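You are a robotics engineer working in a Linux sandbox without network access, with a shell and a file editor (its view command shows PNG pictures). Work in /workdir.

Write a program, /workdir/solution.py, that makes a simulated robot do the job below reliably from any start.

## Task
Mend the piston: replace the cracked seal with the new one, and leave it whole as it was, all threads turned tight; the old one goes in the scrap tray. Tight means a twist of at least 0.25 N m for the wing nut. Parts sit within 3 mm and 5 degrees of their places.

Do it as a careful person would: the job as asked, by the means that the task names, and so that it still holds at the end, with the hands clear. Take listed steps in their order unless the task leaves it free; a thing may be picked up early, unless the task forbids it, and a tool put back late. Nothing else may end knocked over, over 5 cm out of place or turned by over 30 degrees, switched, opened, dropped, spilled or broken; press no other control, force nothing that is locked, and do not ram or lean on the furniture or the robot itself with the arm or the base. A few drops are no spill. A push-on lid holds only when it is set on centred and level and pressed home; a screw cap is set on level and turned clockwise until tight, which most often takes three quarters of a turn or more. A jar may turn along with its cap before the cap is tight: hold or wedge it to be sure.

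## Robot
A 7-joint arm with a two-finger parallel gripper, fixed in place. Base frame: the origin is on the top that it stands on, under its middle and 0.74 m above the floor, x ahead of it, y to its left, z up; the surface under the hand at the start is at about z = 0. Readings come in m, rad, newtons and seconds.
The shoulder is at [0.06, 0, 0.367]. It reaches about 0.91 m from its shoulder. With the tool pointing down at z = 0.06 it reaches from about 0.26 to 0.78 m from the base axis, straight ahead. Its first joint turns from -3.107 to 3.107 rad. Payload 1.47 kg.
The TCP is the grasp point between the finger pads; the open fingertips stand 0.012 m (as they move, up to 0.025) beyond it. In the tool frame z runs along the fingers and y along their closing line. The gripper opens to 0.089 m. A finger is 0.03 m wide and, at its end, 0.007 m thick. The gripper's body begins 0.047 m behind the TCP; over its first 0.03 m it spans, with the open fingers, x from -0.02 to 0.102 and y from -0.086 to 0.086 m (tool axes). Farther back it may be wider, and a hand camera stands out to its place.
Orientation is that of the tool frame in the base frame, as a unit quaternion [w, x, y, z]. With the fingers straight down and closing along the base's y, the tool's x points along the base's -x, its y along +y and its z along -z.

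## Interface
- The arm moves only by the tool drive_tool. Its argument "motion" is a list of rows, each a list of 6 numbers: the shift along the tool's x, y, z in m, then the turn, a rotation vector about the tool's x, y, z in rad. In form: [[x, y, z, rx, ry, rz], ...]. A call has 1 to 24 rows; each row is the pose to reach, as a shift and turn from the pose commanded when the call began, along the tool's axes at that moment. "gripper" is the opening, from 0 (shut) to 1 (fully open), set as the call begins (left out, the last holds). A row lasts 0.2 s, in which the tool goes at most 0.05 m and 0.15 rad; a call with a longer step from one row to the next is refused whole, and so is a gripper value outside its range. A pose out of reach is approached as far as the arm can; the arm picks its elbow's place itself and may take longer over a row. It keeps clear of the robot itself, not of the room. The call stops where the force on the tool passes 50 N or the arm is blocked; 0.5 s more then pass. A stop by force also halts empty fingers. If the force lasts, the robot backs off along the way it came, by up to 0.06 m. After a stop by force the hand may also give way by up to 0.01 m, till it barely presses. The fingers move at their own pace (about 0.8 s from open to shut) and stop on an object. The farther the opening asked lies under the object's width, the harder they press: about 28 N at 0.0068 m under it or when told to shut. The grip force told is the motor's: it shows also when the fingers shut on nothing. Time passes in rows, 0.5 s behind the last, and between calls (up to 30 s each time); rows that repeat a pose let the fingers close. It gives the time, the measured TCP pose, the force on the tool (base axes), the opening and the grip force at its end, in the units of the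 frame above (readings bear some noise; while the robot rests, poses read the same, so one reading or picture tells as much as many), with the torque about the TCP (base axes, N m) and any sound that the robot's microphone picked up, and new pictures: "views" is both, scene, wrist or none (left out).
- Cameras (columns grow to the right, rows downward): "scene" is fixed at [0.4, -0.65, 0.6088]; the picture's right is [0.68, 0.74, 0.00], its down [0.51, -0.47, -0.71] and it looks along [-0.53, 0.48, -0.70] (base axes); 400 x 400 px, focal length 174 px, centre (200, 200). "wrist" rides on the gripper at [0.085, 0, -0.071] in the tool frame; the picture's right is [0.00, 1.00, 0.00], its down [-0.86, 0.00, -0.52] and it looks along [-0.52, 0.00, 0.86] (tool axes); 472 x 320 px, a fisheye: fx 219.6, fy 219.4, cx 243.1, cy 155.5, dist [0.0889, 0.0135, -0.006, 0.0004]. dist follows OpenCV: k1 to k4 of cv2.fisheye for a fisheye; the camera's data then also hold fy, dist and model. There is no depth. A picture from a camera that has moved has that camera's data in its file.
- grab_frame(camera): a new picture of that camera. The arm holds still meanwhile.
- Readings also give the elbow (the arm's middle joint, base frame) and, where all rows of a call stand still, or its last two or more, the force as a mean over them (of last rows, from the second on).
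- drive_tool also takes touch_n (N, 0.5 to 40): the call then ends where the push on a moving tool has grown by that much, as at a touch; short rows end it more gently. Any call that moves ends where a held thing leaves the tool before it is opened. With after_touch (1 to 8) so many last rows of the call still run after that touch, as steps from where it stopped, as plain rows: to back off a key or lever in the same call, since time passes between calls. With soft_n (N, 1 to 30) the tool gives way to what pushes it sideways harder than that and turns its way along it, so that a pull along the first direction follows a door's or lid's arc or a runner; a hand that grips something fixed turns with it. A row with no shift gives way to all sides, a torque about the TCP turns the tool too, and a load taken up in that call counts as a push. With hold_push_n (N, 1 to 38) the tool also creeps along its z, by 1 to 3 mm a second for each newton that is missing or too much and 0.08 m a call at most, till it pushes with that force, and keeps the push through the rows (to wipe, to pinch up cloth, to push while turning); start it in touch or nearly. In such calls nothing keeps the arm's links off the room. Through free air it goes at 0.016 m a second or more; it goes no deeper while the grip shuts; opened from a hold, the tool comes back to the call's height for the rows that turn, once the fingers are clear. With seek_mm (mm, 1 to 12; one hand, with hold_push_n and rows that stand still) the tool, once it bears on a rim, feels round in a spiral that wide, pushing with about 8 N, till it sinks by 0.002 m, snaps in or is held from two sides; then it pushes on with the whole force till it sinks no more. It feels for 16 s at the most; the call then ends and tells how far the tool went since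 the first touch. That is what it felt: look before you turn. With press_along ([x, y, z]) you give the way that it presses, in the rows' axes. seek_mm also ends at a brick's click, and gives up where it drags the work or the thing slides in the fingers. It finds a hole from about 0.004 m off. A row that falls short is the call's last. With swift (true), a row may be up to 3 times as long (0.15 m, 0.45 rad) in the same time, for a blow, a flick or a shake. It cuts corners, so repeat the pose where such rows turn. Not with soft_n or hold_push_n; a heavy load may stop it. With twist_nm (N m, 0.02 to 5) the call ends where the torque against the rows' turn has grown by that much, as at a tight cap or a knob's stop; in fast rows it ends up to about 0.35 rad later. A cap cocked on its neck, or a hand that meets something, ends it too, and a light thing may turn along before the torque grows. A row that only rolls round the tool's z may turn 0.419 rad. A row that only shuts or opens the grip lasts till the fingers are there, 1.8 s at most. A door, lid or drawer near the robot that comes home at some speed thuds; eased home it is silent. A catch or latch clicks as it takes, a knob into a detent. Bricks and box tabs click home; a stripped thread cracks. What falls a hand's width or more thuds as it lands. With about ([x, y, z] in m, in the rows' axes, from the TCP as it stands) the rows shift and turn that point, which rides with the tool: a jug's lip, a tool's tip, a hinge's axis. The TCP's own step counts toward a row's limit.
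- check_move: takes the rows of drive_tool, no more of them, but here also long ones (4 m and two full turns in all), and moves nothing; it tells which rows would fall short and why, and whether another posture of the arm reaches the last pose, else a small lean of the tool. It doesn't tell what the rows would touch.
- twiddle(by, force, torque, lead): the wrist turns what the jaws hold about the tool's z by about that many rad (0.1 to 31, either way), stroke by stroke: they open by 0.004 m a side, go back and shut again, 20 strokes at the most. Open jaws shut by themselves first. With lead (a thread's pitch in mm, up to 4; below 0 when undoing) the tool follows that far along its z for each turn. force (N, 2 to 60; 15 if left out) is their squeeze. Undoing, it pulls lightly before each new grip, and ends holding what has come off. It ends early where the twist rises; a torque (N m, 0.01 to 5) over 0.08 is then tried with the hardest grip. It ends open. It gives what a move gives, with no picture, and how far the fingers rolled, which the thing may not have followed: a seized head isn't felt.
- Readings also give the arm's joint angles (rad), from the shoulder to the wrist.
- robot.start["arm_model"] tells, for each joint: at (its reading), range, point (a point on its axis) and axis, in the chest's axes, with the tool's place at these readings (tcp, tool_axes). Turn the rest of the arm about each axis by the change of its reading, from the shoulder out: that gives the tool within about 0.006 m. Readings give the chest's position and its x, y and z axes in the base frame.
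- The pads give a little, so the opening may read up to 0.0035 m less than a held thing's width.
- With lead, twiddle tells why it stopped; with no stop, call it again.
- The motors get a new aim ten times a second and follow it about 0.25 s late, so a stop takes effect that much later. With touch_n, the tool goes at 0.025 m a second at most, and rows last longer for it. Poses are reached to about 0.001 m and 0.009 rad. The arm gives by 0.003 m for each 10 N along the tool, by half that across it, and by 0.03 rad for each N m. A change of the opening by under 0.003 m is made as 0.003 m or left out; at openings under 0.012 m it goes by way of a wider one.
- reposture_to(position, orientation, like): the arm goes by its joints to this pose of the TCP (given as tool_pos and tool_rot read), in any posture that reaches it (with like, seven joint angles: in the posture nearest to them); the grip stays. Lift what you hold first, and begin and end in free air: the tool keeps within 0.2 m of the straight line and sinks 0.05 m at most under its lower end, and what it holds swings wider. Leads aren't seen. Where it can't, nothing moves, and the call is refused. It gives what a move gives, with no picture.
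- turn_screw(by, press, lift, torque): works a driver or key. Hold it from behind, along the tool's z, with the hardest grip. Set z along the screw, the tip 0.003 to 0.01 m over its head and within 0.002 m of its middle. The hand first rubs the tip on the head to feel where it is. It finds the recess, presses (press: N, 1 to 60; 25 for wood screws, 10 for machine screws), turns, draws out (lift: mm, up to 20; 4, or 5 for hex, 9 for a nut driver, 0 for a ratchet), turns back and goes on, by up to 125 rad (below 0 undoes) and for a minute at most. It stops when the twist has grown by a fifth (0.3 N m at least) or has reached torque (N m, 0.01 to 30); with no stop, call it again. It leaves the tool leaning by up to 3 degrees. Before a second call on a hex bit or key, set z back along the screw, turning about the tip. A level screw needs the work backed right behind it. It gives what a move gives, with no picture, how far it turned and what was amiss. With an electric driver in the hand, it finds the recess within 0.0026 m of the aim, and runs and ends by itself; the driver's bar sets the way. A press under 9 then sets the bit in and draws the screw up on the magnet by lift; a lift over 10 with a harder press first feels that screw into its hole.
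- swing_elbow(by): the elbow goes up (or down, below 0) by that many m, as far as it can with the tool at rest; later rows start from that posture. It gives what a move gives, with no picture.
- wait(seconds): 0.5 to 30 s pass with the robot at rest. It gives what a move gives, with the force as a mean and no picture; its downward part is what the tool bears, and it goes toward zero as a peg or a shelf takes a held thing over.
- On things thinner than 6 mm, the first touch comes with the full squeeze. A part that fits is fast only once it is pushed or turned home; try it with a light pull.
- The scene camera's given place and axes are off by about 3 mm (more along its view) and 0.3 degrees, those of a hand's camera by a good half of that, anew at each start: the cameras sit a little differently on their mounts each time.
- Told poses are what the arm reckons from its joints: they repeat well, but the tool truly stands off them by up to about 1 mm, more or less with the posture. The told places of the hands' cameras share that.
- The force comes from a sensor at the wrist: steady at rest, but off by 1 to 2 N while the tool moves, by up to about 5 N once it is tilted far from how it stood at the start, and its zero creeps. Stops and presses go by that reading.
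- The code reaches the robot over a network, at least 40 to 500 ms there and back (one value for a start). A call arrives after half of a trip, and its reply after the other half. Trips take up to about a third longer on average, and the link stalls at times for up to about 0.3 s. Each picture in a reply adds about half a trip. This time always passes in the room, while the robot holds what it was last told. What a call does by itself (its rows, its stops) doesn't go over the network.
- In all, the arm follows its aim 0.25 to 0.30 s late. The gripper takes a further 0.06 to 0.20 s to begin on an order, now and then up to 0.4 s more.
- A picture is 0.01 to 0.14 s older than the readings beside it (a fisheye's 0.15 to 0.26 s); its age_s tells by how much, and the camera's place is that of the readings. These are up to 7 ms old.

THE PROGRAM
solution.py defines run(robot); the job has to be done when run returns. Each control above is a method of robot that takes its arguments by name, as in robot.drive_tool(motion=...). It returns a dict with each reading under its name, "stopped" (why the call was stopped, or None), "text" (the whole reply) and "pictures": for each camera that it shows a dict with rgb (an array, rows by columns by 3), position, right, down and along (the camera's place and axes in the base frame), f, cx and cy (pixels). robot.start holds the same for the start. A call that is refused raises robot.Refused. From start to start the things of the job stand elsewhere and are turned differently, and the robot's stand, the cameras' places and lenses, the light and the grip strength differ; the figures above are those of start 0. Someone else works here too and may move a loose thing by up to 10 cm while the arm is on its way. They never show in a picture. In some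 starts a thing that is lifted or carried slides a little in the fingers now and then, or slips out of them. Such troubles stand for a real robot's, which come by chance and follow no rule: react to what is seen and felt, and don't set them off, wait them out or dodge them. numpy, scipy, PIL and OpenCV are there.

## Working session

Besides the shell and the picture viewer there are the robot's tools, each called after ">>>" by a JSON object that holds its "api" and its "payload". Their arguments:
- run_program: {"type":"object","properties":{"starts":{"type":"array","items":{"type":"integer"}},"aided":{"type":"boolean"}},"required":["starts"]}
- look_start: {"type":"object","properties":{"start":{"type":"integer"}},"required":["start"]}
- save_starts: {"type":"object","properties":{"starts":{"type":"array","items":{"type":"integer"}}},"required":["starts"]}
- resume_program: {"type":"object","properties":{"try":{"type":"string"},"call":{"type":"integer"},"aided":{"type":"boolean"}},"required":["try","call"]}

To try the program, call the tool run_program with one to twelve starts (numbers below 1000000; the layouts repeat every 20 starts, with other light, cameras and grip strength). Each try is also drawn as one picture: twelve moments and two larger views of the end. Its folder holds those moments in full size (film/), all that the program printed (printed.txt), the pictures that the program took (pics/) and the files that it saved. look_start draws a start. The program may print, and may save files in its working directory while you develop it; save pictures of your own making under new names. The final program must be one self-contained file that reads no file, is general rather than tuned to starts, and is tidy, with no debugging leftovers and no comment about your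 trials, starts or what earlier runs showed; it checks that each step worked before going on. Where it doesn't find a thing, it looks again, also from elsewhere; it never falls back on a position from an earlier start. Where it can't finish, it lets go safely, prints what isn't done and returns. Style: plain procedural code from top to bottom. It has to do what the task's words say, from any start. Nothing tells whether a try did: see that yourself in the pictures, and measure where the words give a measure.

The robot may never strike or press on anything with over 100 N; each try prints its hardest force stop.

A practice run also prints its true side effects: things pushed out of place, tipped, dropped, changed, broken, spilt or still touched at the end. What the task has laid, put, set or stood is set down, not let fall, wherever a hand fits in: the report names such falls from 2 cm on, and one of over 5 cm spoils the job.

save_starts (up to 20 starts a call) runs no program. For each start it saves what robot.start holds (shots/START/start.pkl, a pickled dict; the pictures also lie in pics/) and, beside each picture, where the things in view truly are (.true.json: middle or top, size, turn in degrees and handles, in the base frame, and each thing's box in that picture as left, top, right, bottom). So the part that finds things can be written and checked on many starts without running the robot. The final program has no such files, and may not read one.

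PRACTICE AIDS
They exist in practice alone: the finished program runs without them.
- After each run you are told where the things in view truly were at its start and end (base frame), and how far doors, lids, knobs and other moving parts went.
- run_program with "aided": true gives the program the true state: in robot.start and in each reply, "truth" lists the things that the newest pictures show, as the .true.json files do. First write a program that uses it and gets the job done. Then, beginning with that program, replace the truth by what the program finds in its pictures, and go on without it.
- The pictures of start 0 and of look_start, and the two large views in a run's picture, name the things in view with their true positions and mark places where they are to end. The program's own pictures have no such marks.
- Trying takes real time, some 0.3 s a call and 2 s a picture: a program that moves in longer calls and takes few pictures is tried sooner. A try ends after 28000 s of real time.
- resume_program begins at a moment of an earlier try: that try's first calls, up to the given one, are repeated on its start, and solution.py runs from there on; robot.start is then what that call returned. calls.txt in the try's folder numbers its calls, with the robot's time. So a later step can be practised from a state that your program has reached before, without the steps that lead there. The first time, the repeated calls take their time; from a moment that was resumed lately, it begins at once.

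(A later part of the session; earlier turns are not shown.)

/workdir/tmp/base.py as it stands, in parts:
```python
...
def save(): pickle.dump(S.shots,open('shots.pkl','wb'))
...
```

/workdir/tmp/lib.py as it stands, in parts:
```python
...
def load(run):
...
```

>>> {"api": "run_program", "payload": {"starts": [300,301,302,303,304,305,306,307,308,309]}}

```text
start 300: the program ran to its end; ended at 852 s after 386 calls; force stops 0; side effects: none; picture: runs/031_start300/film.png
truly, at the start (base frame, m): seal middle [0.028, -0.36, 0.009], turned -116.0 degrees; spreader middle [0.141, -0.354, 0.082], turned 135.0 degrees; valve weight middle [0.141, -0.354, 0.104], turned 135.0 degrees; wing nut middle [0.141, -0.354, 0.125], turned 135.0 degrees; cracked seal middle [0.141, -0.354, 0.074], turned 135.0 degrees; scrap tray top [0.222, -0.53, 0.004], turned 138.0 degrees; leaflet middle [-0.103, -0.534, 0.133], turned 124.0 degrees; scrap tray middle [0.222, -0.53, 0.016], turned 138.0 degrees
truly, at the end (base frame, m): seal middle [0.141, -0.353, 0.074], turned -71.0 degrees; spreader middle [0.142, -0.354, 0.082], turned 74.0 degrees; valve weight middle [0.142, -0.354, 0.104], turned 179.0 degrees; wing nut middle [0.141, -0.354, 0.125], turned 146.0 degrees; cracked seal middle [0.219, -0.531, 0.013], turned 78.0 degrees; scrap tray top [0.222, -0.53, 0.004], turned 138.0 degrees; scrap tray middle [0.222, -0.53, 0.016], turned 138.0 degrees; leaflet middle [-0.103, -0.534, 0.133], turned 124.0 degrees
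The piston is mended.

start 301: the program ran to its end; ended at 962 s after 422 calls; force stops 0; side effects: none; picture: runs/031_start301/film.png
truly, at the start (base frame, m): piston body middle [0.283, -0.424, 0.059], turned 135.0 degrees; seal middle [0.269, -0.282, 0.009], turned -99.0 degrees; spreader middle [0.283, -0.424, 0.082], turned 135.0 degrees; valve weight middle [0.283, -0.424, 0.104], turned 135.0 degrees; wing nut middle [0.283, -0.424, 0.125], turned 135.0 degrees; cracked seal middle [0.283, -0.424, 0.074], turned 135.0 degrees; scrap tray top [0.459, -0.391, 0.004], turned 96.0 degrees; frog middle [0.396, -0.142, 0.038], turned 147.0 degrees; scrap tray middle [0.459, -0.391, 0.016], turned 96.0 degrees
truly, at the end (base frame, m): seal middle [0.283, -0.424, 0.074], turned -40.0 degrees; spreader middle [0.283, -0.425, 0.082], turned 135.0 degrees; valve weight middle [0.282, -0.424, 0.104], turned -151.0 degrees; wing nut middle [0.283, -0.424, 0.125], turned 163.0 degrees; cracked seal middle [0.457, -0.389, 0.013], turned -158.0 degrees; scrap tray top [0.459, -0.391, 0.004], turned 96.0 degrees; scrap tray middle [0.459, -0.391, 0.016], turned 96.0 degrees; frog middle [0.396, -0.142, 0.038], turned 147.0 degrees
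The piston is mended.

start 302: the program ran to its end; ended at 827 s after 382 calls; force stops 0; side effects: none; picture: runs/031_start302/film.png
truly, at the start (base frame, m): piston body middle [0.141, -0.424, 0.059], turned 135.0 degrees; seal middle [0.271, -0.346, 0.009], turned 146.0 degrees; spreader middle [0.141, -0.424, 0.082], turned 135.0 degrees; valve weight middle [0.141, -0.424, 0.104], turned 135.0 degrees; wing nut middle [0.141, -0.424, 0.125], turned 135.0 degrees; cracked seal middle [0.141, -0.424, 0.074], turned 135.0 degrees; scrap tray top [0.127, -0.572, 0.004], turned 128.0 degrees; frog middle [0.255, -0.141, 0.038], turned 147.0 degrees
truly, at the end (base frame, m): seal middle [0.141, -0.424, 0.074], turned 129.0 degrees; spreader middle [0.142, -0.425, 0.082], turned 73.0 degrees; valve weight middle [0.142, -0.424, 0.104], turned 131.0 degrees; wing nut middle [0.141, -0.424, 0.125], turned 143.0 degrees; cracked seal middle [0.122, -0.571, 0.013], turned -116.0 degrees; scrap tray top [0.127, -0.572, 0.004], turned 128.0 degrees; scrap tray middle [0.127, -0.572, 0.016], turned 128.0 degrees; leaflet middle [-0.065, -0.69, 0.133], turned 143.0 degrees
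The piston is mended.

start 303: the program ran to its end; ended at 813 s after 384 calls; force stops 0; side effects: none; picture: runs/031_start303/film.png
truly, at the start (base frame, m): seal middle [0.251, 0.235, 0.009], turned -157.0 degrees; spreader middle [0.45, 0.1, 0.082], turned -180.0 degrees; valve weight middle [0.45, 0.1, 0.104], turned -180.0 degrees; wing nut middle [0.45, 0.1, 0.125], turned -180.0 degrees; cracked seal middle [0.45, 0.1, 0.074], turned -180.0 degrees; scrap tray top [0.648, 0.15, 0.004], turned 173.0 degrees; leaflet middle [0.384, -0.147, 0.133], turned -169.0 degrees; scrap tray middle [0.648, 0.15, 0.016], turned 173.0 degrees
truly, at the end (base frame, m): seal middle [0.449, 0.1, 0.074], turned -158.0 degrees; spreader middle [0.45, 0.1, 0.082], turned 119.0 degrees; valve weight middle [0.45, 0.1, 0.104], turned 179.0 degrees; wing nut middle [0.45, 0.1, 0.125], turned -124.0 degrees; cracked seal middle [0.648, 0.148, 0.013], turned -112.0 degrees; scrap tray top [0.648, 0.15, 0.004], turned 173.0 degrees; leaflet middle [0.384, -0.147, 0.133], turned -169.0 degrees; scrap tray middle [0.648, 0.15, 0.016], turned 173.0 degrees
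The piston is mended.

start 304: the program ran to its end; ended at 899 s after 392 calls; force stops 0; side effects: none; picture: runs/031_start304/film.png
truly, at the start (base frame, m): seal middle [0.222, -0.255, 0.009], turned 176.0 degrees; spreader middle [0.35, -0.2, 0.082], turned -180.0 degrees; valve weight middle [0.35, -0.2, 0.104], turned -180.0 degrees; wing nut middle [0.35, -0.2, 0.125], turned -180.0 degrees; cracked seal middle [0.35, -0.2, 0.074], turned -180.0 degrees; scrap tray top [0.512, -0.25, 0.004], turned 153.0 degrees; scrap tray middle [0.512, -0.25, 0.016], turned 153.0 degrees; leaflet middle [0.36, -0.494, 0.133], turned 173.0 degrees; frog middle [0.23, 0.08, 0.038], turned -168.0 degrees
truly, at the end (base frame, m): seal middle [0.35, -0.2, 0.074], turned 146.0 degrees; spreader middle [0.35, -0.2, 0.082], turned -180.0 degrees; valve weight middle [0.35, -0.2, 0.104], turned 179.0 degrees; wing nut middle [0.35, -0.2, 0.125], turned -167.0 degrees; cracked seal middle [0.507, -0.251, 0.013], turned 93.0 degrees; scrap tray top [0.512, -0.25, 0.004], turned 153.0 degrees; scrap tray middle [0.512, -0.25, 0.016], turned 153.0 degrees; leaflet middle [0.36, -0.494, 0.133], turned 173.0 degrees
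Setback: the part slipped out of the fingers.
The piston is mended.

start 305: the program ran to its end; ended at 929 s after 395 calls; force stops 0; side effects: none; picture: runs/031_start305/film.png
truly, at the start (base frame, m): piston body middle [0.177, -0.248, 0.059], turned 135.0 degrees; seal middle [0.078, -0.275, 0.009], turned -29.0 degrees; spreader middle [0.177, -0.248, 0.082], turned 135.0 degrees; valve weight middle [0.177, -0.248, 0.104], turned 135.0 degrees; wing nut middle [0.177, -0.248, 0.125], turned 135.0 degrees; cracked seal middle [0.177, -0.248, 0.074], turned 135.0 degrees; scrap tray top [0.289, -0.399, 0.004], turned 131.0 degrees; leaflet middle [0.038, -0.536, 0.133], turned 150.0 degrees
truly, at the end (base frame, m): seal middle [0.177, -0.248, 0.074], turned -29.0 degrees; spreader middle [0.176, -0.248, 0.082], turned 135.0 degrees; valve weight middle [0.177, -0.248, 0.104], turned 135.0 degrees; wing nut middle [0.177, -0.248, 0.125], turned 158.0 degrees; cracked seal middle [0.289, -0.399, 0.013], turned 56.0 degrees; scrap tray top [0.289, -0.399, 0.004], turned 131.0 degrees; scrap tray middle [0.289, -0.399, 0.016], turned 131.0 degrees; leaflet middle [0.038, -0.536, 0.133], turned 150.0 degrees
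The piston is mended.

start 306: the program ran to its end; ended at 884 s after 406 calls; force stops 0; side effects: none; picture: runs/031_start306/film.png
truly, at the start (base frame, m): piston body middle [0.177, -0.389, 0.059], turned 135.0 degrees; seal middle [0.285, -0.313, 0.009], turned 106.0 degrees; spreader middle [0.177, -0.389, 0.082], turned 135.0 degrees; valve weight middle [0.177, -0.389, 0.104], turned 135.0 degrees; wing nut middle [0.177, -0.389, 0.125], turned 135.0 degrees; cracked seal middle [0.177, -0.389, 0.074], turned 135.0 degrees; scrap tray top [0.407, -0.412, 0.004], turned 165.0 degrees; leaflet middle [0.055, -0.566, 0.133], turned 139.0 degrees
truly, at the end (base frame, m): seal middle [0.177, -0.388, 0.074], turned 30.0 degrees; spreader middle [0.176, -0.389, 0.082], turned 133.0 degrees; valve weight middle [0.177, -0.389, 0.104], turned 103.0 degrees; wing nut middle [0.177, -0.389, 0.125], turned 150.0 degrees; cracked seal middle [0.405, -0.413, 0.013], turned 103.0 degrees; scrap tray top [0.407, -0.412, 0.004], turned 165.0 degrees; leaflet middle [0.055, -0.566, 0.133], turned 139.0 degrees; scrap tray middle [0.407, -0.412, 0.016], turned 165.0 degrees
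Setback: the seal is not where it was.
The piston is mended.

start 307: the program ran to its end; ended at 860 s after 397 calls; force stops 0; side effects: none; picture: runs/031_start307/film.png
truly, at the start (base frame, m): piston body middle [0.141, -0.495, 0.059], turned 135.0 degrees; seal middle [0.068, -0.439, 0.009], turned 66.0 degrees; spreader middle [0.141, -0.495, 0.082], turned 135.0 degrees; valve weight middle [0.141, -0.495, 0.104], turned 135.0 degrees; wing nut middle [0.141, -0.495, 0.125], turned 135.0 degrees; cracked seal middle [0.141, -0.495, 0.074], turned 135.0 degrees; scrap tray top [0.316, -0.634, 0.004], turned 121.0 degrees; frog middle [0.255, -0.212, 0.038], turned 147.0 degrees
truly, at the end (base frame, m): seal middle [0.141, -0.495, 0.074], turned -145.0 degrees; valve weight middle [0.141, -0.495, 0.104], turned -152.0 degrees; wing nut middle [0.141, -0.495, 0.125], turned -36.0 degrees; cracked seal middle [0.312, -0.631, 0.013], turned 62.0 degrees; scrap tray top [0.316, -0.634, 0.004], turned 121.0 degrees; leaflet middle [-0.028, -0.685, 0.133], turned 131.0 degrees; frog middle [0.255, -0.212, 0.038], turned 147.0 degrees
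Setback: the part slipped out of the fingers.
The piston is mended.

start 308: the program ran to its end; ended at 939 s after 418 calls; force stops 0; side effects: none; picture: runs/031_start308/film.png
truly, at the start (base frame, m): seal middle [0.006, -0.303, 0.009], turned 1.0 degrees; spreader middle [0.106, -0.389, 0.082], turned 135.0 degrees; valve weight middle [0.106, -0.389, 0.104], turned 135.0 degrees; wing nut middle [0.106, -0.389, 0.125], turned 135.0 degrees; cracked seal middle [0.106, -0.389, 0.074], turned 135.0 degrees; scrap tray top [0.296, -0.428, 0.004], turned 110.0 degrees; scrap tray middle [0.296, -0.428, 0.016], turned 110.0 degrees; frog middle [0.219, -0.106, 0.038], turned 147.0 degrees
truly, at the end (base frame, m): seal middle [0.106, -0.389, 0.074], turned -30.0 degrees; spreader middle [0.106, -0.389, 0.082], turned 134.0 degrees; valve weight middle [0.106, -0.389, 0.104], turned 133.0 degrees; wing nut middle [0.106, -0.389, 0.125], turned 140.0 degrees; cracked seal middle [0.293, -0.427, 0.013], turned -115.0 degrees; scrap tray top [0.296, -0.428, 0.004], turned 110.0 degrees; leaflet middle [-0.046, -0.637, 0.133], turned 144.0 degrees; scrap tray middle [0.296, -0.428, 0.016], turned 110.0 degrees
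Setback: the spreader is not where it was.
The piston is mended.

start 309: the program ran to its end; ended at 855 s after 406 calls; force stops 0; side effects: none; picture: runs/031_start309/film.png
truly, at the start (base frame, m): piston body middle [0.106, -0.389, 0.059], turned 135.0 degrees; seal middle [0.274, -0.403, 0.009], turned -117.0 degrees; spreader middle [0.106, -0.389, 0.082], turned 135.0 degrees; valve weight middle [0.106, -0.389, 0.104], turned 135.0 degrees; wing nut middle [0.106, -0.389, 0.125], turned 135.0 degrees; cracked seal middle [0.106, -0.389, 0.074], turned 135.0 degrees; scrap tray top [0.338, -0.538, 0.004], turned 151.0 degrees; frog middle [0.219, -0.106, 0.038], turned 147.0 degrees
truly, at the end (base frame, m): seal middle [0.106, -0.389, 0.074], turned -147.0 degrees; spreader middle [0.107, -0.389, 0.082], turned -166.0 degrees; valve weight middle [0.106, -0.389, 0.104], turned -165.0 degrees; wing nut middle [0.106, -0.389, 0.125], turned 140.0 degrees; cracked seal middle [0.337, -0.538, 0.013], turned 107.0 degrees; scrap tray top [0.338, -0.538, 0.004], turned 151.0 degrees; leaflet middle [-0.1, -0.616, 0.133], turned 138.0 degrees
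The piston is mended.
```

View /workdir/runs/031_start307/film.png

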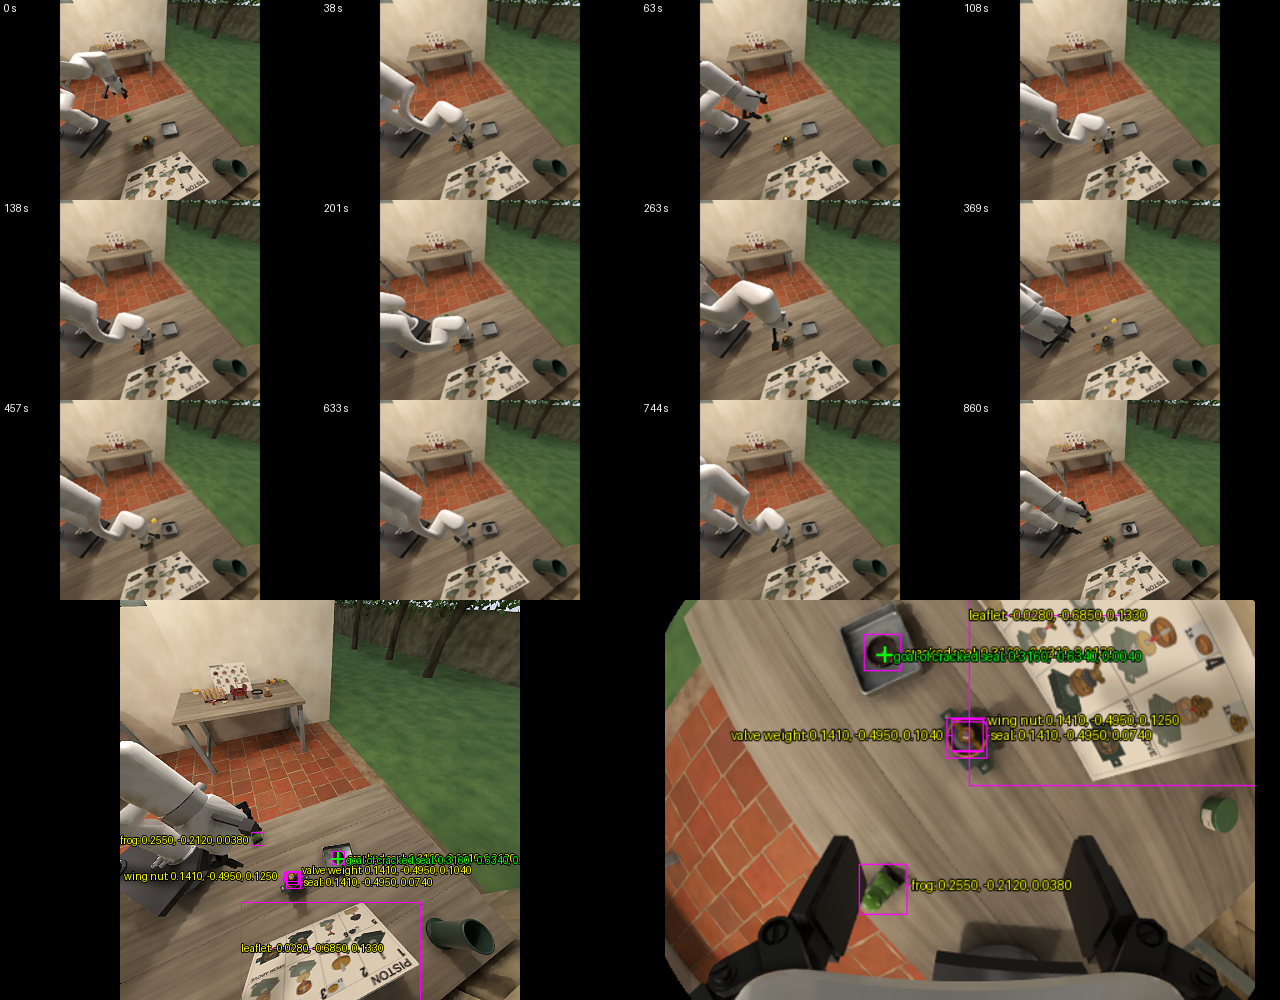

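>>> {"api": "run_program", "payload": {"starts": [310,311,312,313,314,315,316,317,318,319]}}

```text
start 310: the program ran to its end; ended at 940 s after 387 calls; force stops 0; side effects: none; picture: runs/032_start310/film.png
truly, at the start (base frame, m): seal middle [0.029, -0.305, 0.009], turned 84.0 degrees; spreader middle [0.071, -0.424, 0.082], turned 135.0 degrees; valve weight middle [0.071, -0.424, 0.104], turned 135.0 degrees; wing nut middle [0.071, -0.424, 0.125], turned 135.0 degrees; cracked seal middle [0.071, -0.424, 0.074], turned 135.0 degrees; scrap tray top [0.244, -0.624, 0.004], turned 107.0 degrees
truly, at the end (base frame, m): seal middle [0.07, -0.423, 0.074], turned 98.0 degrees; spreader middle [0.07, -0.425, 0.082], turned 133.0 degrees; valve weight middle [0.07, -0.424, 0.104], turned 134.0 degrees; wing nut middle [0.071, -0.424, 0.125], turned 136.0 degrees; cracked seal middle [0.24, -0.622, 0.013], turned 62.0 degrees; scrap tray top [0.244, -0.624, 0.004], turned 107.0 degrees; leaflet middle [-0.18, -0.575, 0.133], turned 151.0 degrees
The piston is mended.

start 311: the program ran to its end; ended at 815 s after 388 calls; force stops 0; side effects: none; picture: runs/032_start311/film.png
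truly, at the start (base frame, m): piston body middle [0.283, -0.424, 0.059], turned 135.0 degrees; seal middle [0.27, -0.304, 0.009], turned -53.0 degrees; spreader middle [0.283, -0.424, 0.082], turned 135.0 degrees; valve weight middle [0.283, -0.424, 0.104], turned 135.0 degrees; wing nut middle [0.283, -0.424, 0.125], turned 135.0 degrees; cracked seal middle [0.283, -0.424, 0.074], turned 135.0 degrees; scrap tray top [0.476, -0.564, 0.004], turned 147.0 degrees; leaflet middle [0.135, -0.649, 0.133], turned 141.0 degrees
truly, at the end (base frame, m): seal middle [0.283, -0.424, 0.074], turned 6.0 degrees; spreader middle [0.282, -0.424, 0.082], turned 133.0 degrees; valve weight middle [0.283, -0.424, 0.104], turned 133.0 degrees; wing nut middle [0.283, -0.424, 0.125], turned -21.0 degrees; cracked seal middle [0.473, -0.563, 0.013], turned 71.0 degrees; scrap tray top [0.476, -0.564, 0.004], turned 147.0 degrees; leaflet middle [0.135, -0.649, 0.133], turned 141.0 degrees; frog middle [0.396, -0.142, 0.038], turned 147.0 degrees
The piston is mended.

start 312: the program ran to its end; ended at 1032 s after 401 calls; force stops 0; side effects: none; picture: runs/032_start312/film.png
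truly, at the start (base frame, m): piston body middle [0.3, -0.2, 0.059], turned -180.0 degrees; seal middle [0.244, -0.025, 0.009], turned -71.0 degrees; spreader middle [0.3, -0.2, 0.082], turned -180.0 degrees; valve weight middle [0.3, -0.2, 0.104], turned -180.0 degrees; wing nut middle [0.3, -0.2, 0.125], turned -180.0 degrees; cracked seal middle [0.3, -0.2, 0.074], turned -180.0 degrees; scrap tray top [0.473, -0.061, 0.004], turned 170.0 degrees; scrap tray middle [0.473, -0.061, 0.016], turned 170.0 degrees; frog middle [0.18, 0.08, 0.038], turned -168.0 degrees
truly, at the end (base frame, m): seal middle [0.3, -0.2, 0.074], turned -71.0 degrees; spreader middle [0.3, -0.2, 0.082], turned 179.0 degrees; valve weight middle [0.3, -0.2, 0.104], turned 164.0 degrees; wing nut middle [0.3, -0.2, 0.125], turned 5.0 degrees; cracked seal middle [0.47, -0.058, 0.013], turned -55.0 degrees; scrap tray top [0.473, -0.061, 0.004], turned 170.0 degrees; leaflet middle [0.275, -0.411, 0.133], turned 178.0 degrees; scrap tray middle [0.473, -0.061, 0.016], turned 170.0 degrees
The piston is mended.

start 313: the program ran to its end; ended at 851 s after 378 calls; force stops 0; side effects: none; picture: runs/032_start313/film.png
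truly, at the start (base frame, m): piston body middle [0.177, -0.46, 0.059], turned 135.0 degrees; seal middle [0.313, -0.444, 0.009], turned -3.0 degrees; spreader middle [0.177, -0.46, 0.082], turned 135.0 degrees; valve weight middle [0.177, -0.46, 0.104], turned 135.0 degrees; wing nut middle [0.177, -0.46, 0.125], turned 135.0 degrees; cracked seal middle [0.177, -0.46, 0.074], turned 135.0 degrees; scrap tray top [0.245, -0.674, 0.004], turned 130.0 degrees; frog middle [0.29, -0.177, 0.038], turned 147.0 degrees
truly, at the end (base frame, m): seal middle [0.177, -0.46, 0.074], turned -33.0 degrees; spreader middle [0.176, -0.46, 0.082], turned 134.0 degrees; valve weight middle [0.177, -0.46, 0.104], turned 132.0 degrees; wing nut middle [0.177, -0.46, 0.125], turned 151.0 degrees; cracked seal middle [0.243, -0.674, 0.013], turned -111.0 degrees; scrap tray top [0.245, -0.674, 0.004], turned 130.0 degrees; frog middle [0.29, -0.177, 0.038], turned 147.0 degrees
The piston is mended.

start 314: the program ran to its end; ended at 954 s after 387 calls; force stops 0; side effects: none; picture: runs/032_start314/film.png
truly, at the start (base frame, m): seal middle [0.131, -0.26, 0.009], turned -163.0 degrees; spreader middle [0.212, -0.354, 0.082], turned 135.0 degrees; valve weight middle [0.212, -0.354, 0.104], turned 135.0 degrees; wing nut middle [0.212, -0.354, 0.125], turned 135.0 degrees; cracked seal middle [0.212, -0.354, 0.074], turned 135.0 degrees; scrap tray top [0.387, -0.402, 0.004], turned 102.0 degrees; leaflet middle [0.067, -0.458, 0.133], turned 143.0 degrees; scrap tray middle [0.387, -0.402, 0.016], turned 102.0 degrees; frog middle [0.325, -0.071, 0.038], turned 147.0 degrees
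truly, at the end (base frame, m): seal middle [0.211, -0.353, 0.074], turned -164.0 degrees; spreader middle [0.213, -0.353, 0.082], turned 135.0 degrees; valve weight middle [0.212, -0.353, 0.104], turned 134.0 degrees; wing nut middle [0.212, -0.354, 0.125], turned 157.0 degrees; cracked seal middle [0.385, -0.403, 0.013], turned -153.0 degrees; scrap tray top [0.387, -0.402, 0.004], turned 102.0 degrees; leaflet middle [0.067, -0.458, 0.133], turned 143.0 degrees; scrap tray middle [0.387, -0.402, 0.016], turned 102.0 degrees
The piston is mended.

start 315: the program ran to its end; ended at 943 s after 394 calls; force stops 0; side effects: none; picture: runs/032_start315/film.png
truly, at the start (base frame, m): piston body middle [0.141, -0.283, 0.059], turned 135.0 degrees; seal middle [0.282, -0.253, 0.009], turned 38.0 degrees; spreader middle [0.141, -0.283, 0.082], turned 135.0 degrees; valve weight middle [0.141, -0.283, 0.104], turned 135.0 degrees; wing nut middle [0.141, -0.283, 0.125], turned 135.0 degrees; cracked seal middle [0.141, -0.283, 0.074], turned 135.0 degrees; scrap tray top [0.304, -0.416, 0.004], turned 138.0 degrees; leaflet middle [-0.006, -0.454, 0.133], turned 118.0 degrees
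truly, at the end (base frame, m): seal middle [0.142, -0.282, 0.074], turned 23.0 degrees; spreader middle [0.141, -0.282, 0.082], turned 135.0 degrees; valve weight middle [0.141, -0.282, 0.104], turned 100.0 degrees; wing nut middle [0.141, -0.283, 0.125], turned -30.0 degrees; cracked seal middle [0.301, -0.414, 0.013], turned 78.0 degrees; scrap tray top [0.304, -0.416, 0.004], turned 138.0 degrees; leaflet middle [-0.006, -0.454, 0.133], turned 118.0 degrees; scrap tray middle [0.304, -0.416, 0.016], turned 138.0 degrees
The piston is mended.

start 316: the program ran to its end; ended at 1060 s after 423 calls; force stops 0; side effects: none; picture: runs/032_start316/film.png
truly, at the start (base frame, m): piston body middle [0.212, -0.424, 0.059], turned 135.0 degrees; seal middle [0.33, -0.394, 0.009], turned -2.0 degrees; spreader middle [0.212, -0.424, 0.082], turned 135.0 degrees; valve weight middle [0.212, -0.424, 0.104], turned 135.0 degrees; wing nut middle [0.212, -0.424, 0.125], turned 135.0 degrees; cracked seal middle [0.212, -0.424, 0.074], turned 135.0 degrees; scrap tray top [0.425, -0.508, 0.004], turned 163.0 degrees; leaflet middle [0.048, -0.559, 0.133], turned 152.0 degrees
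truly, at the end (base frame, m): seal middle [0.211, -0.424, 0.074], turned -32.0 degrees; valve weight middle [0.212, -0.424, 0.104], turned 136.0 degrees; wing nut middle [0.212, -0.424, 0.125], turned 149.0 degrees; cracked seal middle [0.42, -0.505, 0.013], turned 104.0 degrees; scrap tray top [0.425, -0.508, 0.004], turned 163.0 degrees; leaflet middle [0.048, -0.559, 0.133], turned 152.0 degrees; scrap tray middle [0.425, -0.508, 0.016], turned 163.0 degrees
Setback: the part slipped out of the fingers.
The piston is mended.

start 317: the program ran to its end; ended at 803 s after 386 calls; force stops 0; side effects: none; picture: runs/032_start317/film.png
truly, at the start (base frame, m): seal middle [0.234, -0.386, 0.009], turned 138.0 degrees; spreader middle [0.212, -0.495, 0.082], turned 135.0 degrees; valve weight middle [0.212, -0.495, 0.104], turned 135.0 degrees; wing nut middle [0.212, -0.495, 0.125], turned 135.0 degrees; cracked seal middle [0.212, -0.495, 0.074], turned 135.0 degrees; scrap tray top [0.42, -0.648, 0.004], turned 116.0 degrees; leaflet middle [0.094, -0.719, 0.133], turned 139.0 degrees
truly, at the end (base frame, m): seal middle [0.212, -0.495, 0.074], turned -147.0 degrees; spreader middle [0.211, -0.495, 0.082], turned 134.0 degrees; valve weight middle [0.213, -0.495, 0.104], turned 134.0 degrees; wing nut middle [0.212, -0.495, 0.125], turned -31.0 degrees; cracked seal middle [0.418, -0.647, 0.013], turned -123.0 degrees; scrap tray top [0.42, -0.648, 0.004], turned 116.0 degrees; frog middle [0.325, -0.212, 0.038], turned 147.0 degrees; leaflet middle [0.094, -0.719, 0.133], turned 139.0 degrees
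The piston is mended.

start 318: the program ran to its end; ended at 789 s after 380 calls; force stops 0; side effects: none; picture: runs/032_start318/film.png
truly, at the start (base frame, m): piston body middle [0.071, -0.424, 0.059], turned 135.0 degrees; seal middle [-0.003, -0.344, 0.009], turned -149.0 degrees; spreader middle [0.071, -0.424, 0.082], turned 135.0 degrees; valve weight middle [0.071, -0.424, 0.104], turned 135.0 degrees; wing nut middle [0.071, -0.424, 0.125], turned 135.0 degrees; cracked seal middle [0.071, -0.424, 0.074], turned 135.0 degrees; scrap tray top [0.207, -0.551, 0.004], turned 139.0 degrees; frog middle [0.184, -0.141, 0.038], turned 147.0 degrees; scrap tray middle [0.207, -0.551, 0.016], turned 139.0 degrees
truly, at the end (base frame, m): seal middle [0.071, -0.424, 0.074], turned -150.0 degrees; spreader middle [0.071, -0.425, 0.082], turned -165.0 degrees; valve weight middle [0.07, -0.425, 0.104], turned 135.0 degrees; wing nut middle [0.071, -0.424, 0.125], turned 136.0 degrees; cracked seal middle [0.205, -0.55, 0.013], turned 94.0 degrees; scrap tray top [0.207, -0.551, 0.004], turned 139.0 degrees; leaflet middle [-0.178, -0.532, 0.133], turned 146.0 degrees; scrap tray middle [0.207, -0.551, 0.016], turned 139.0 degrees
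The piston is mended.

start 319: the program ran to its end; ended at 873 s after 414 calls; force stops 0; side effects: none; picture: runs/032_start319/film.png
truly, at the start (base frame, m): seal middle [0.304, -0.349, 0.009], turned 144.0 degrees; spreader middle [0.141, -0.354, 0.082], turned 135.0 degrees; valve weight middle [0.141, -0.354, 0.104], turned 135.0 degrees; wing nut middle [0.141, -0.354, 0.125], turned 135.0 degrees; cracked seal middle [0.141, -0.354, 0.074], turned 135.0 degrees; scrap tray top [0.237, -0.581, 0.004], turned 126.0 degrees; scrap tray middle [0.237, -0.581, 0.016], turned 126.0 degrees
truly, at the end (base frame, m): seal middle [0.142, -0.353, 0.074], turned 114.0 degrees; spreader middle [0.141, -0.354, 0.082], turned 135.0 degrees; valve weight middle [0.142, -0.354, 0.104], turned 131.0 degrees; wing nut middle [0.141, -0.354, 0.125], turned -35.0 degrees; cracked seal middle [0.236, -0.58, 0.013], turned 66.0 degrees; scrap tray top [0.237, -0.581, 0.004], turned 126.0 degrees; scrap tray middle [0.237, -0.581, 0.016], turned 126.0 degrees; leaflet middle [-0.015, -0.698, 0.133], turned 134.0 degrees
Setback: the seal is not where it was.
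The piston is mended.
```

```bash
cd /workdir && cmp solution.py tmp/final_v4.py && cmp solution.py runs/032_start319/solution.py && echo same && python - <<'EOF'
import json,glob,numpy as np
from PIL import Image,ImageDraw
ims=[]
for run,rod in (('031_start307',(0.141,-0.495)),('032_start316',(0.212,-0.424))):
    picks=[]
    for f in sorted(glob.glob(f'runs/{run}/pics/*_wrist.json')):
        d=json.load(open(f)); p=np.array(d['position']); v=np.array([*rod,0.09])-p
        A=np.array([d['right'],d['down'],d['along']])@v
        if 0.24<p[2]<0.28 and np.hypot(*(p[:2]-rod))<0.1:
            s=np.hypot(A[0],A[1]); a=np.arctan2(s,A[2]); px=np.array([d['cx'],d['cy']])+d['f']*A[:2]/s*a
            picks.append((f,px))
    for f,px in (picks[-2:]+[p for p in picks if p not in picks[-2:]][-0:0]) if False else picks[-2:]:
        im=Image.open(f.replace('.json','.png')).convert('RGB'); x,y=px.astype(int)
        im=Image.fromarray(np.uint8(255*(np.asarray(im)/255)**0.7)).crop((x-55,y-55,x+55,y+55)).resize((440,440),Image.BICUBIC)
        ImageDraw.Draw(im).text((3,3),f[9:],fill=(255,0,255)); ims.append(im)
M=Image.new('RGB',(880,880))
for k,i in enumerate(ims): M.paste(i,((k%2)*440,(k//2)*440))
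M.save('tmp/a.png'); print(len(ims))
EOF
for d in runs/031_start3* runs/032_start3*; do grep -H "Setback" $d/printed.txt; done
```

```text
same
4
runs/031_start304/printed.txt:Setback: the part slipped out of the fingers.
runs/031_start306/printed.txt:Setback: the seal is not where it was.
runs/031_start307/printed.txt:Setback: the part slipped out of the fingers.
runs/031_start308/printed.txt:Setback: the spreader is not where it was.
runs/032_start316/printed.txt:Setback: the part slipped out of the fingers.
runs/032_start319/printed.txt:Setback: the seal is not where it was.
```

View /workdir/tmp/a.png

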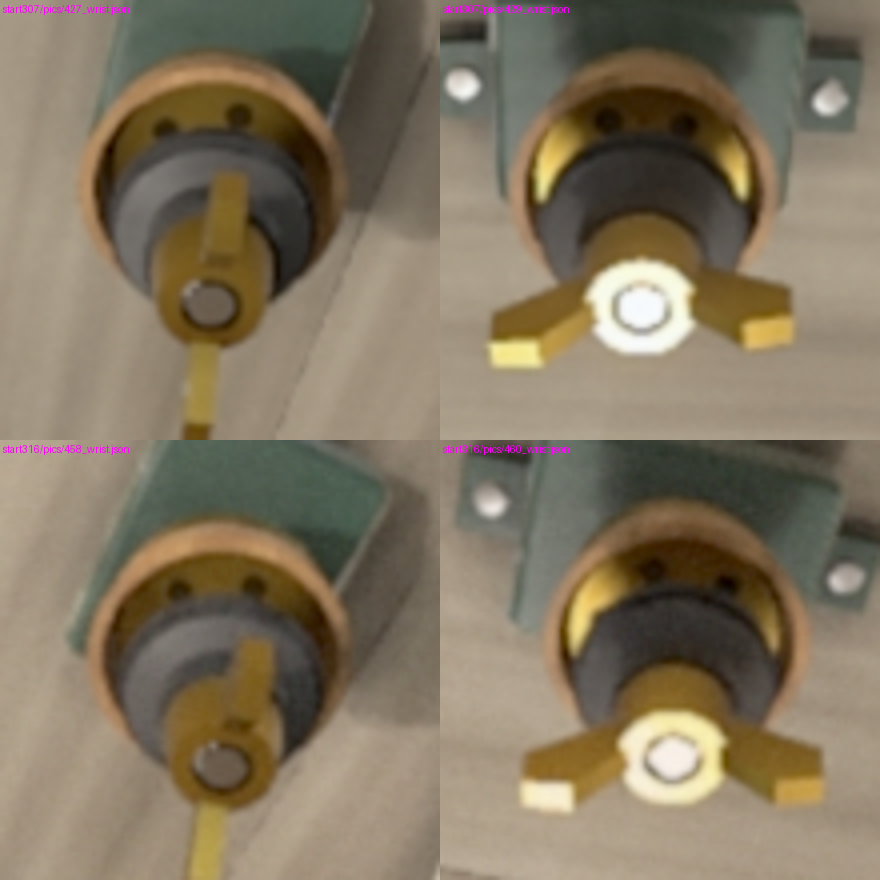

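```bash
cd /workdir && grep -n "#" solution.py | grep -v "# -----" | cut -c1-150; grep -niE "trial|start [0-9]|earlier|debug|todo|practice" solution.py; grep -n "print(" solution.py
```

```text
17:# The robot.
21:SWING_OPENING = 0.064            # the fingers pass round the nut's wings
22:WRIST_BACK = 0.25                # from the TCP back to the wrist
23:WRIST_REACH = (0.255, 0.69)      # how near and far from the first axis the wrist works low over the table
24:CARRY_Z = 0.185                  # TCP height at which a held part clears the rod
25:HIGH_Z = 0.33                    # TCP height that clears everything on the table
29:                       [-0.045, 0, -0.115, 0.03], [0, 0, -0.2, 0.06], [0, 0, -0.28, 0.08]])      # tool x, y, z, radius
30:TURNING_PITCHES = (1.05, -0.66)  # how far the hand can pitch close over the table, with its camera up and down
32:# The piston: closed (radius, height) sections of its turned parts, and the outline of a wing.
41:SPREADER_PORTS = (17, 3, 6)      # six ports: their distance from the axis, radius and height
42:CELL = 0.25                      # grain of the section masks
43:MASK_SIZE = (640, 160)           # their cells in height and radius
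45:THREAD_START = 0.1212            # the nut's underside when it rests on the thread
47:TIGHT = 0.55                     # N m, well over the 0.25 asked
48:STROKE_END = np.pi / 2 + 0.3     # the last joint's angle at the end of a stroke on the nut
53:# Tints: brightness, redness and yellowness against the table's, each as the usual values and their spread.
60:GRAIN = 0.0025                   # cell size of the maps in which things are searched
62:WIDE_SEARCH = (6, 4, 3, 2, 1.5, 1.2, 1.2)      # pixels over which a fit looks for edges, round by round
832:    # Shadows and the tray's corners can pass for the valve weight, and bits of round parts for the nut.
1027:    for width in np.arange(opening - 0.005, 0.012, -0.005):      # by steps, as a fingertip may ride up on the part
1357:            print(f"Setback: {setback}.")
1382:        print("The piston is mended.")
1384:        print(f"Stopped, as {reason}. Not done: {'; '.join(step[0] for step in steps)}.")
```

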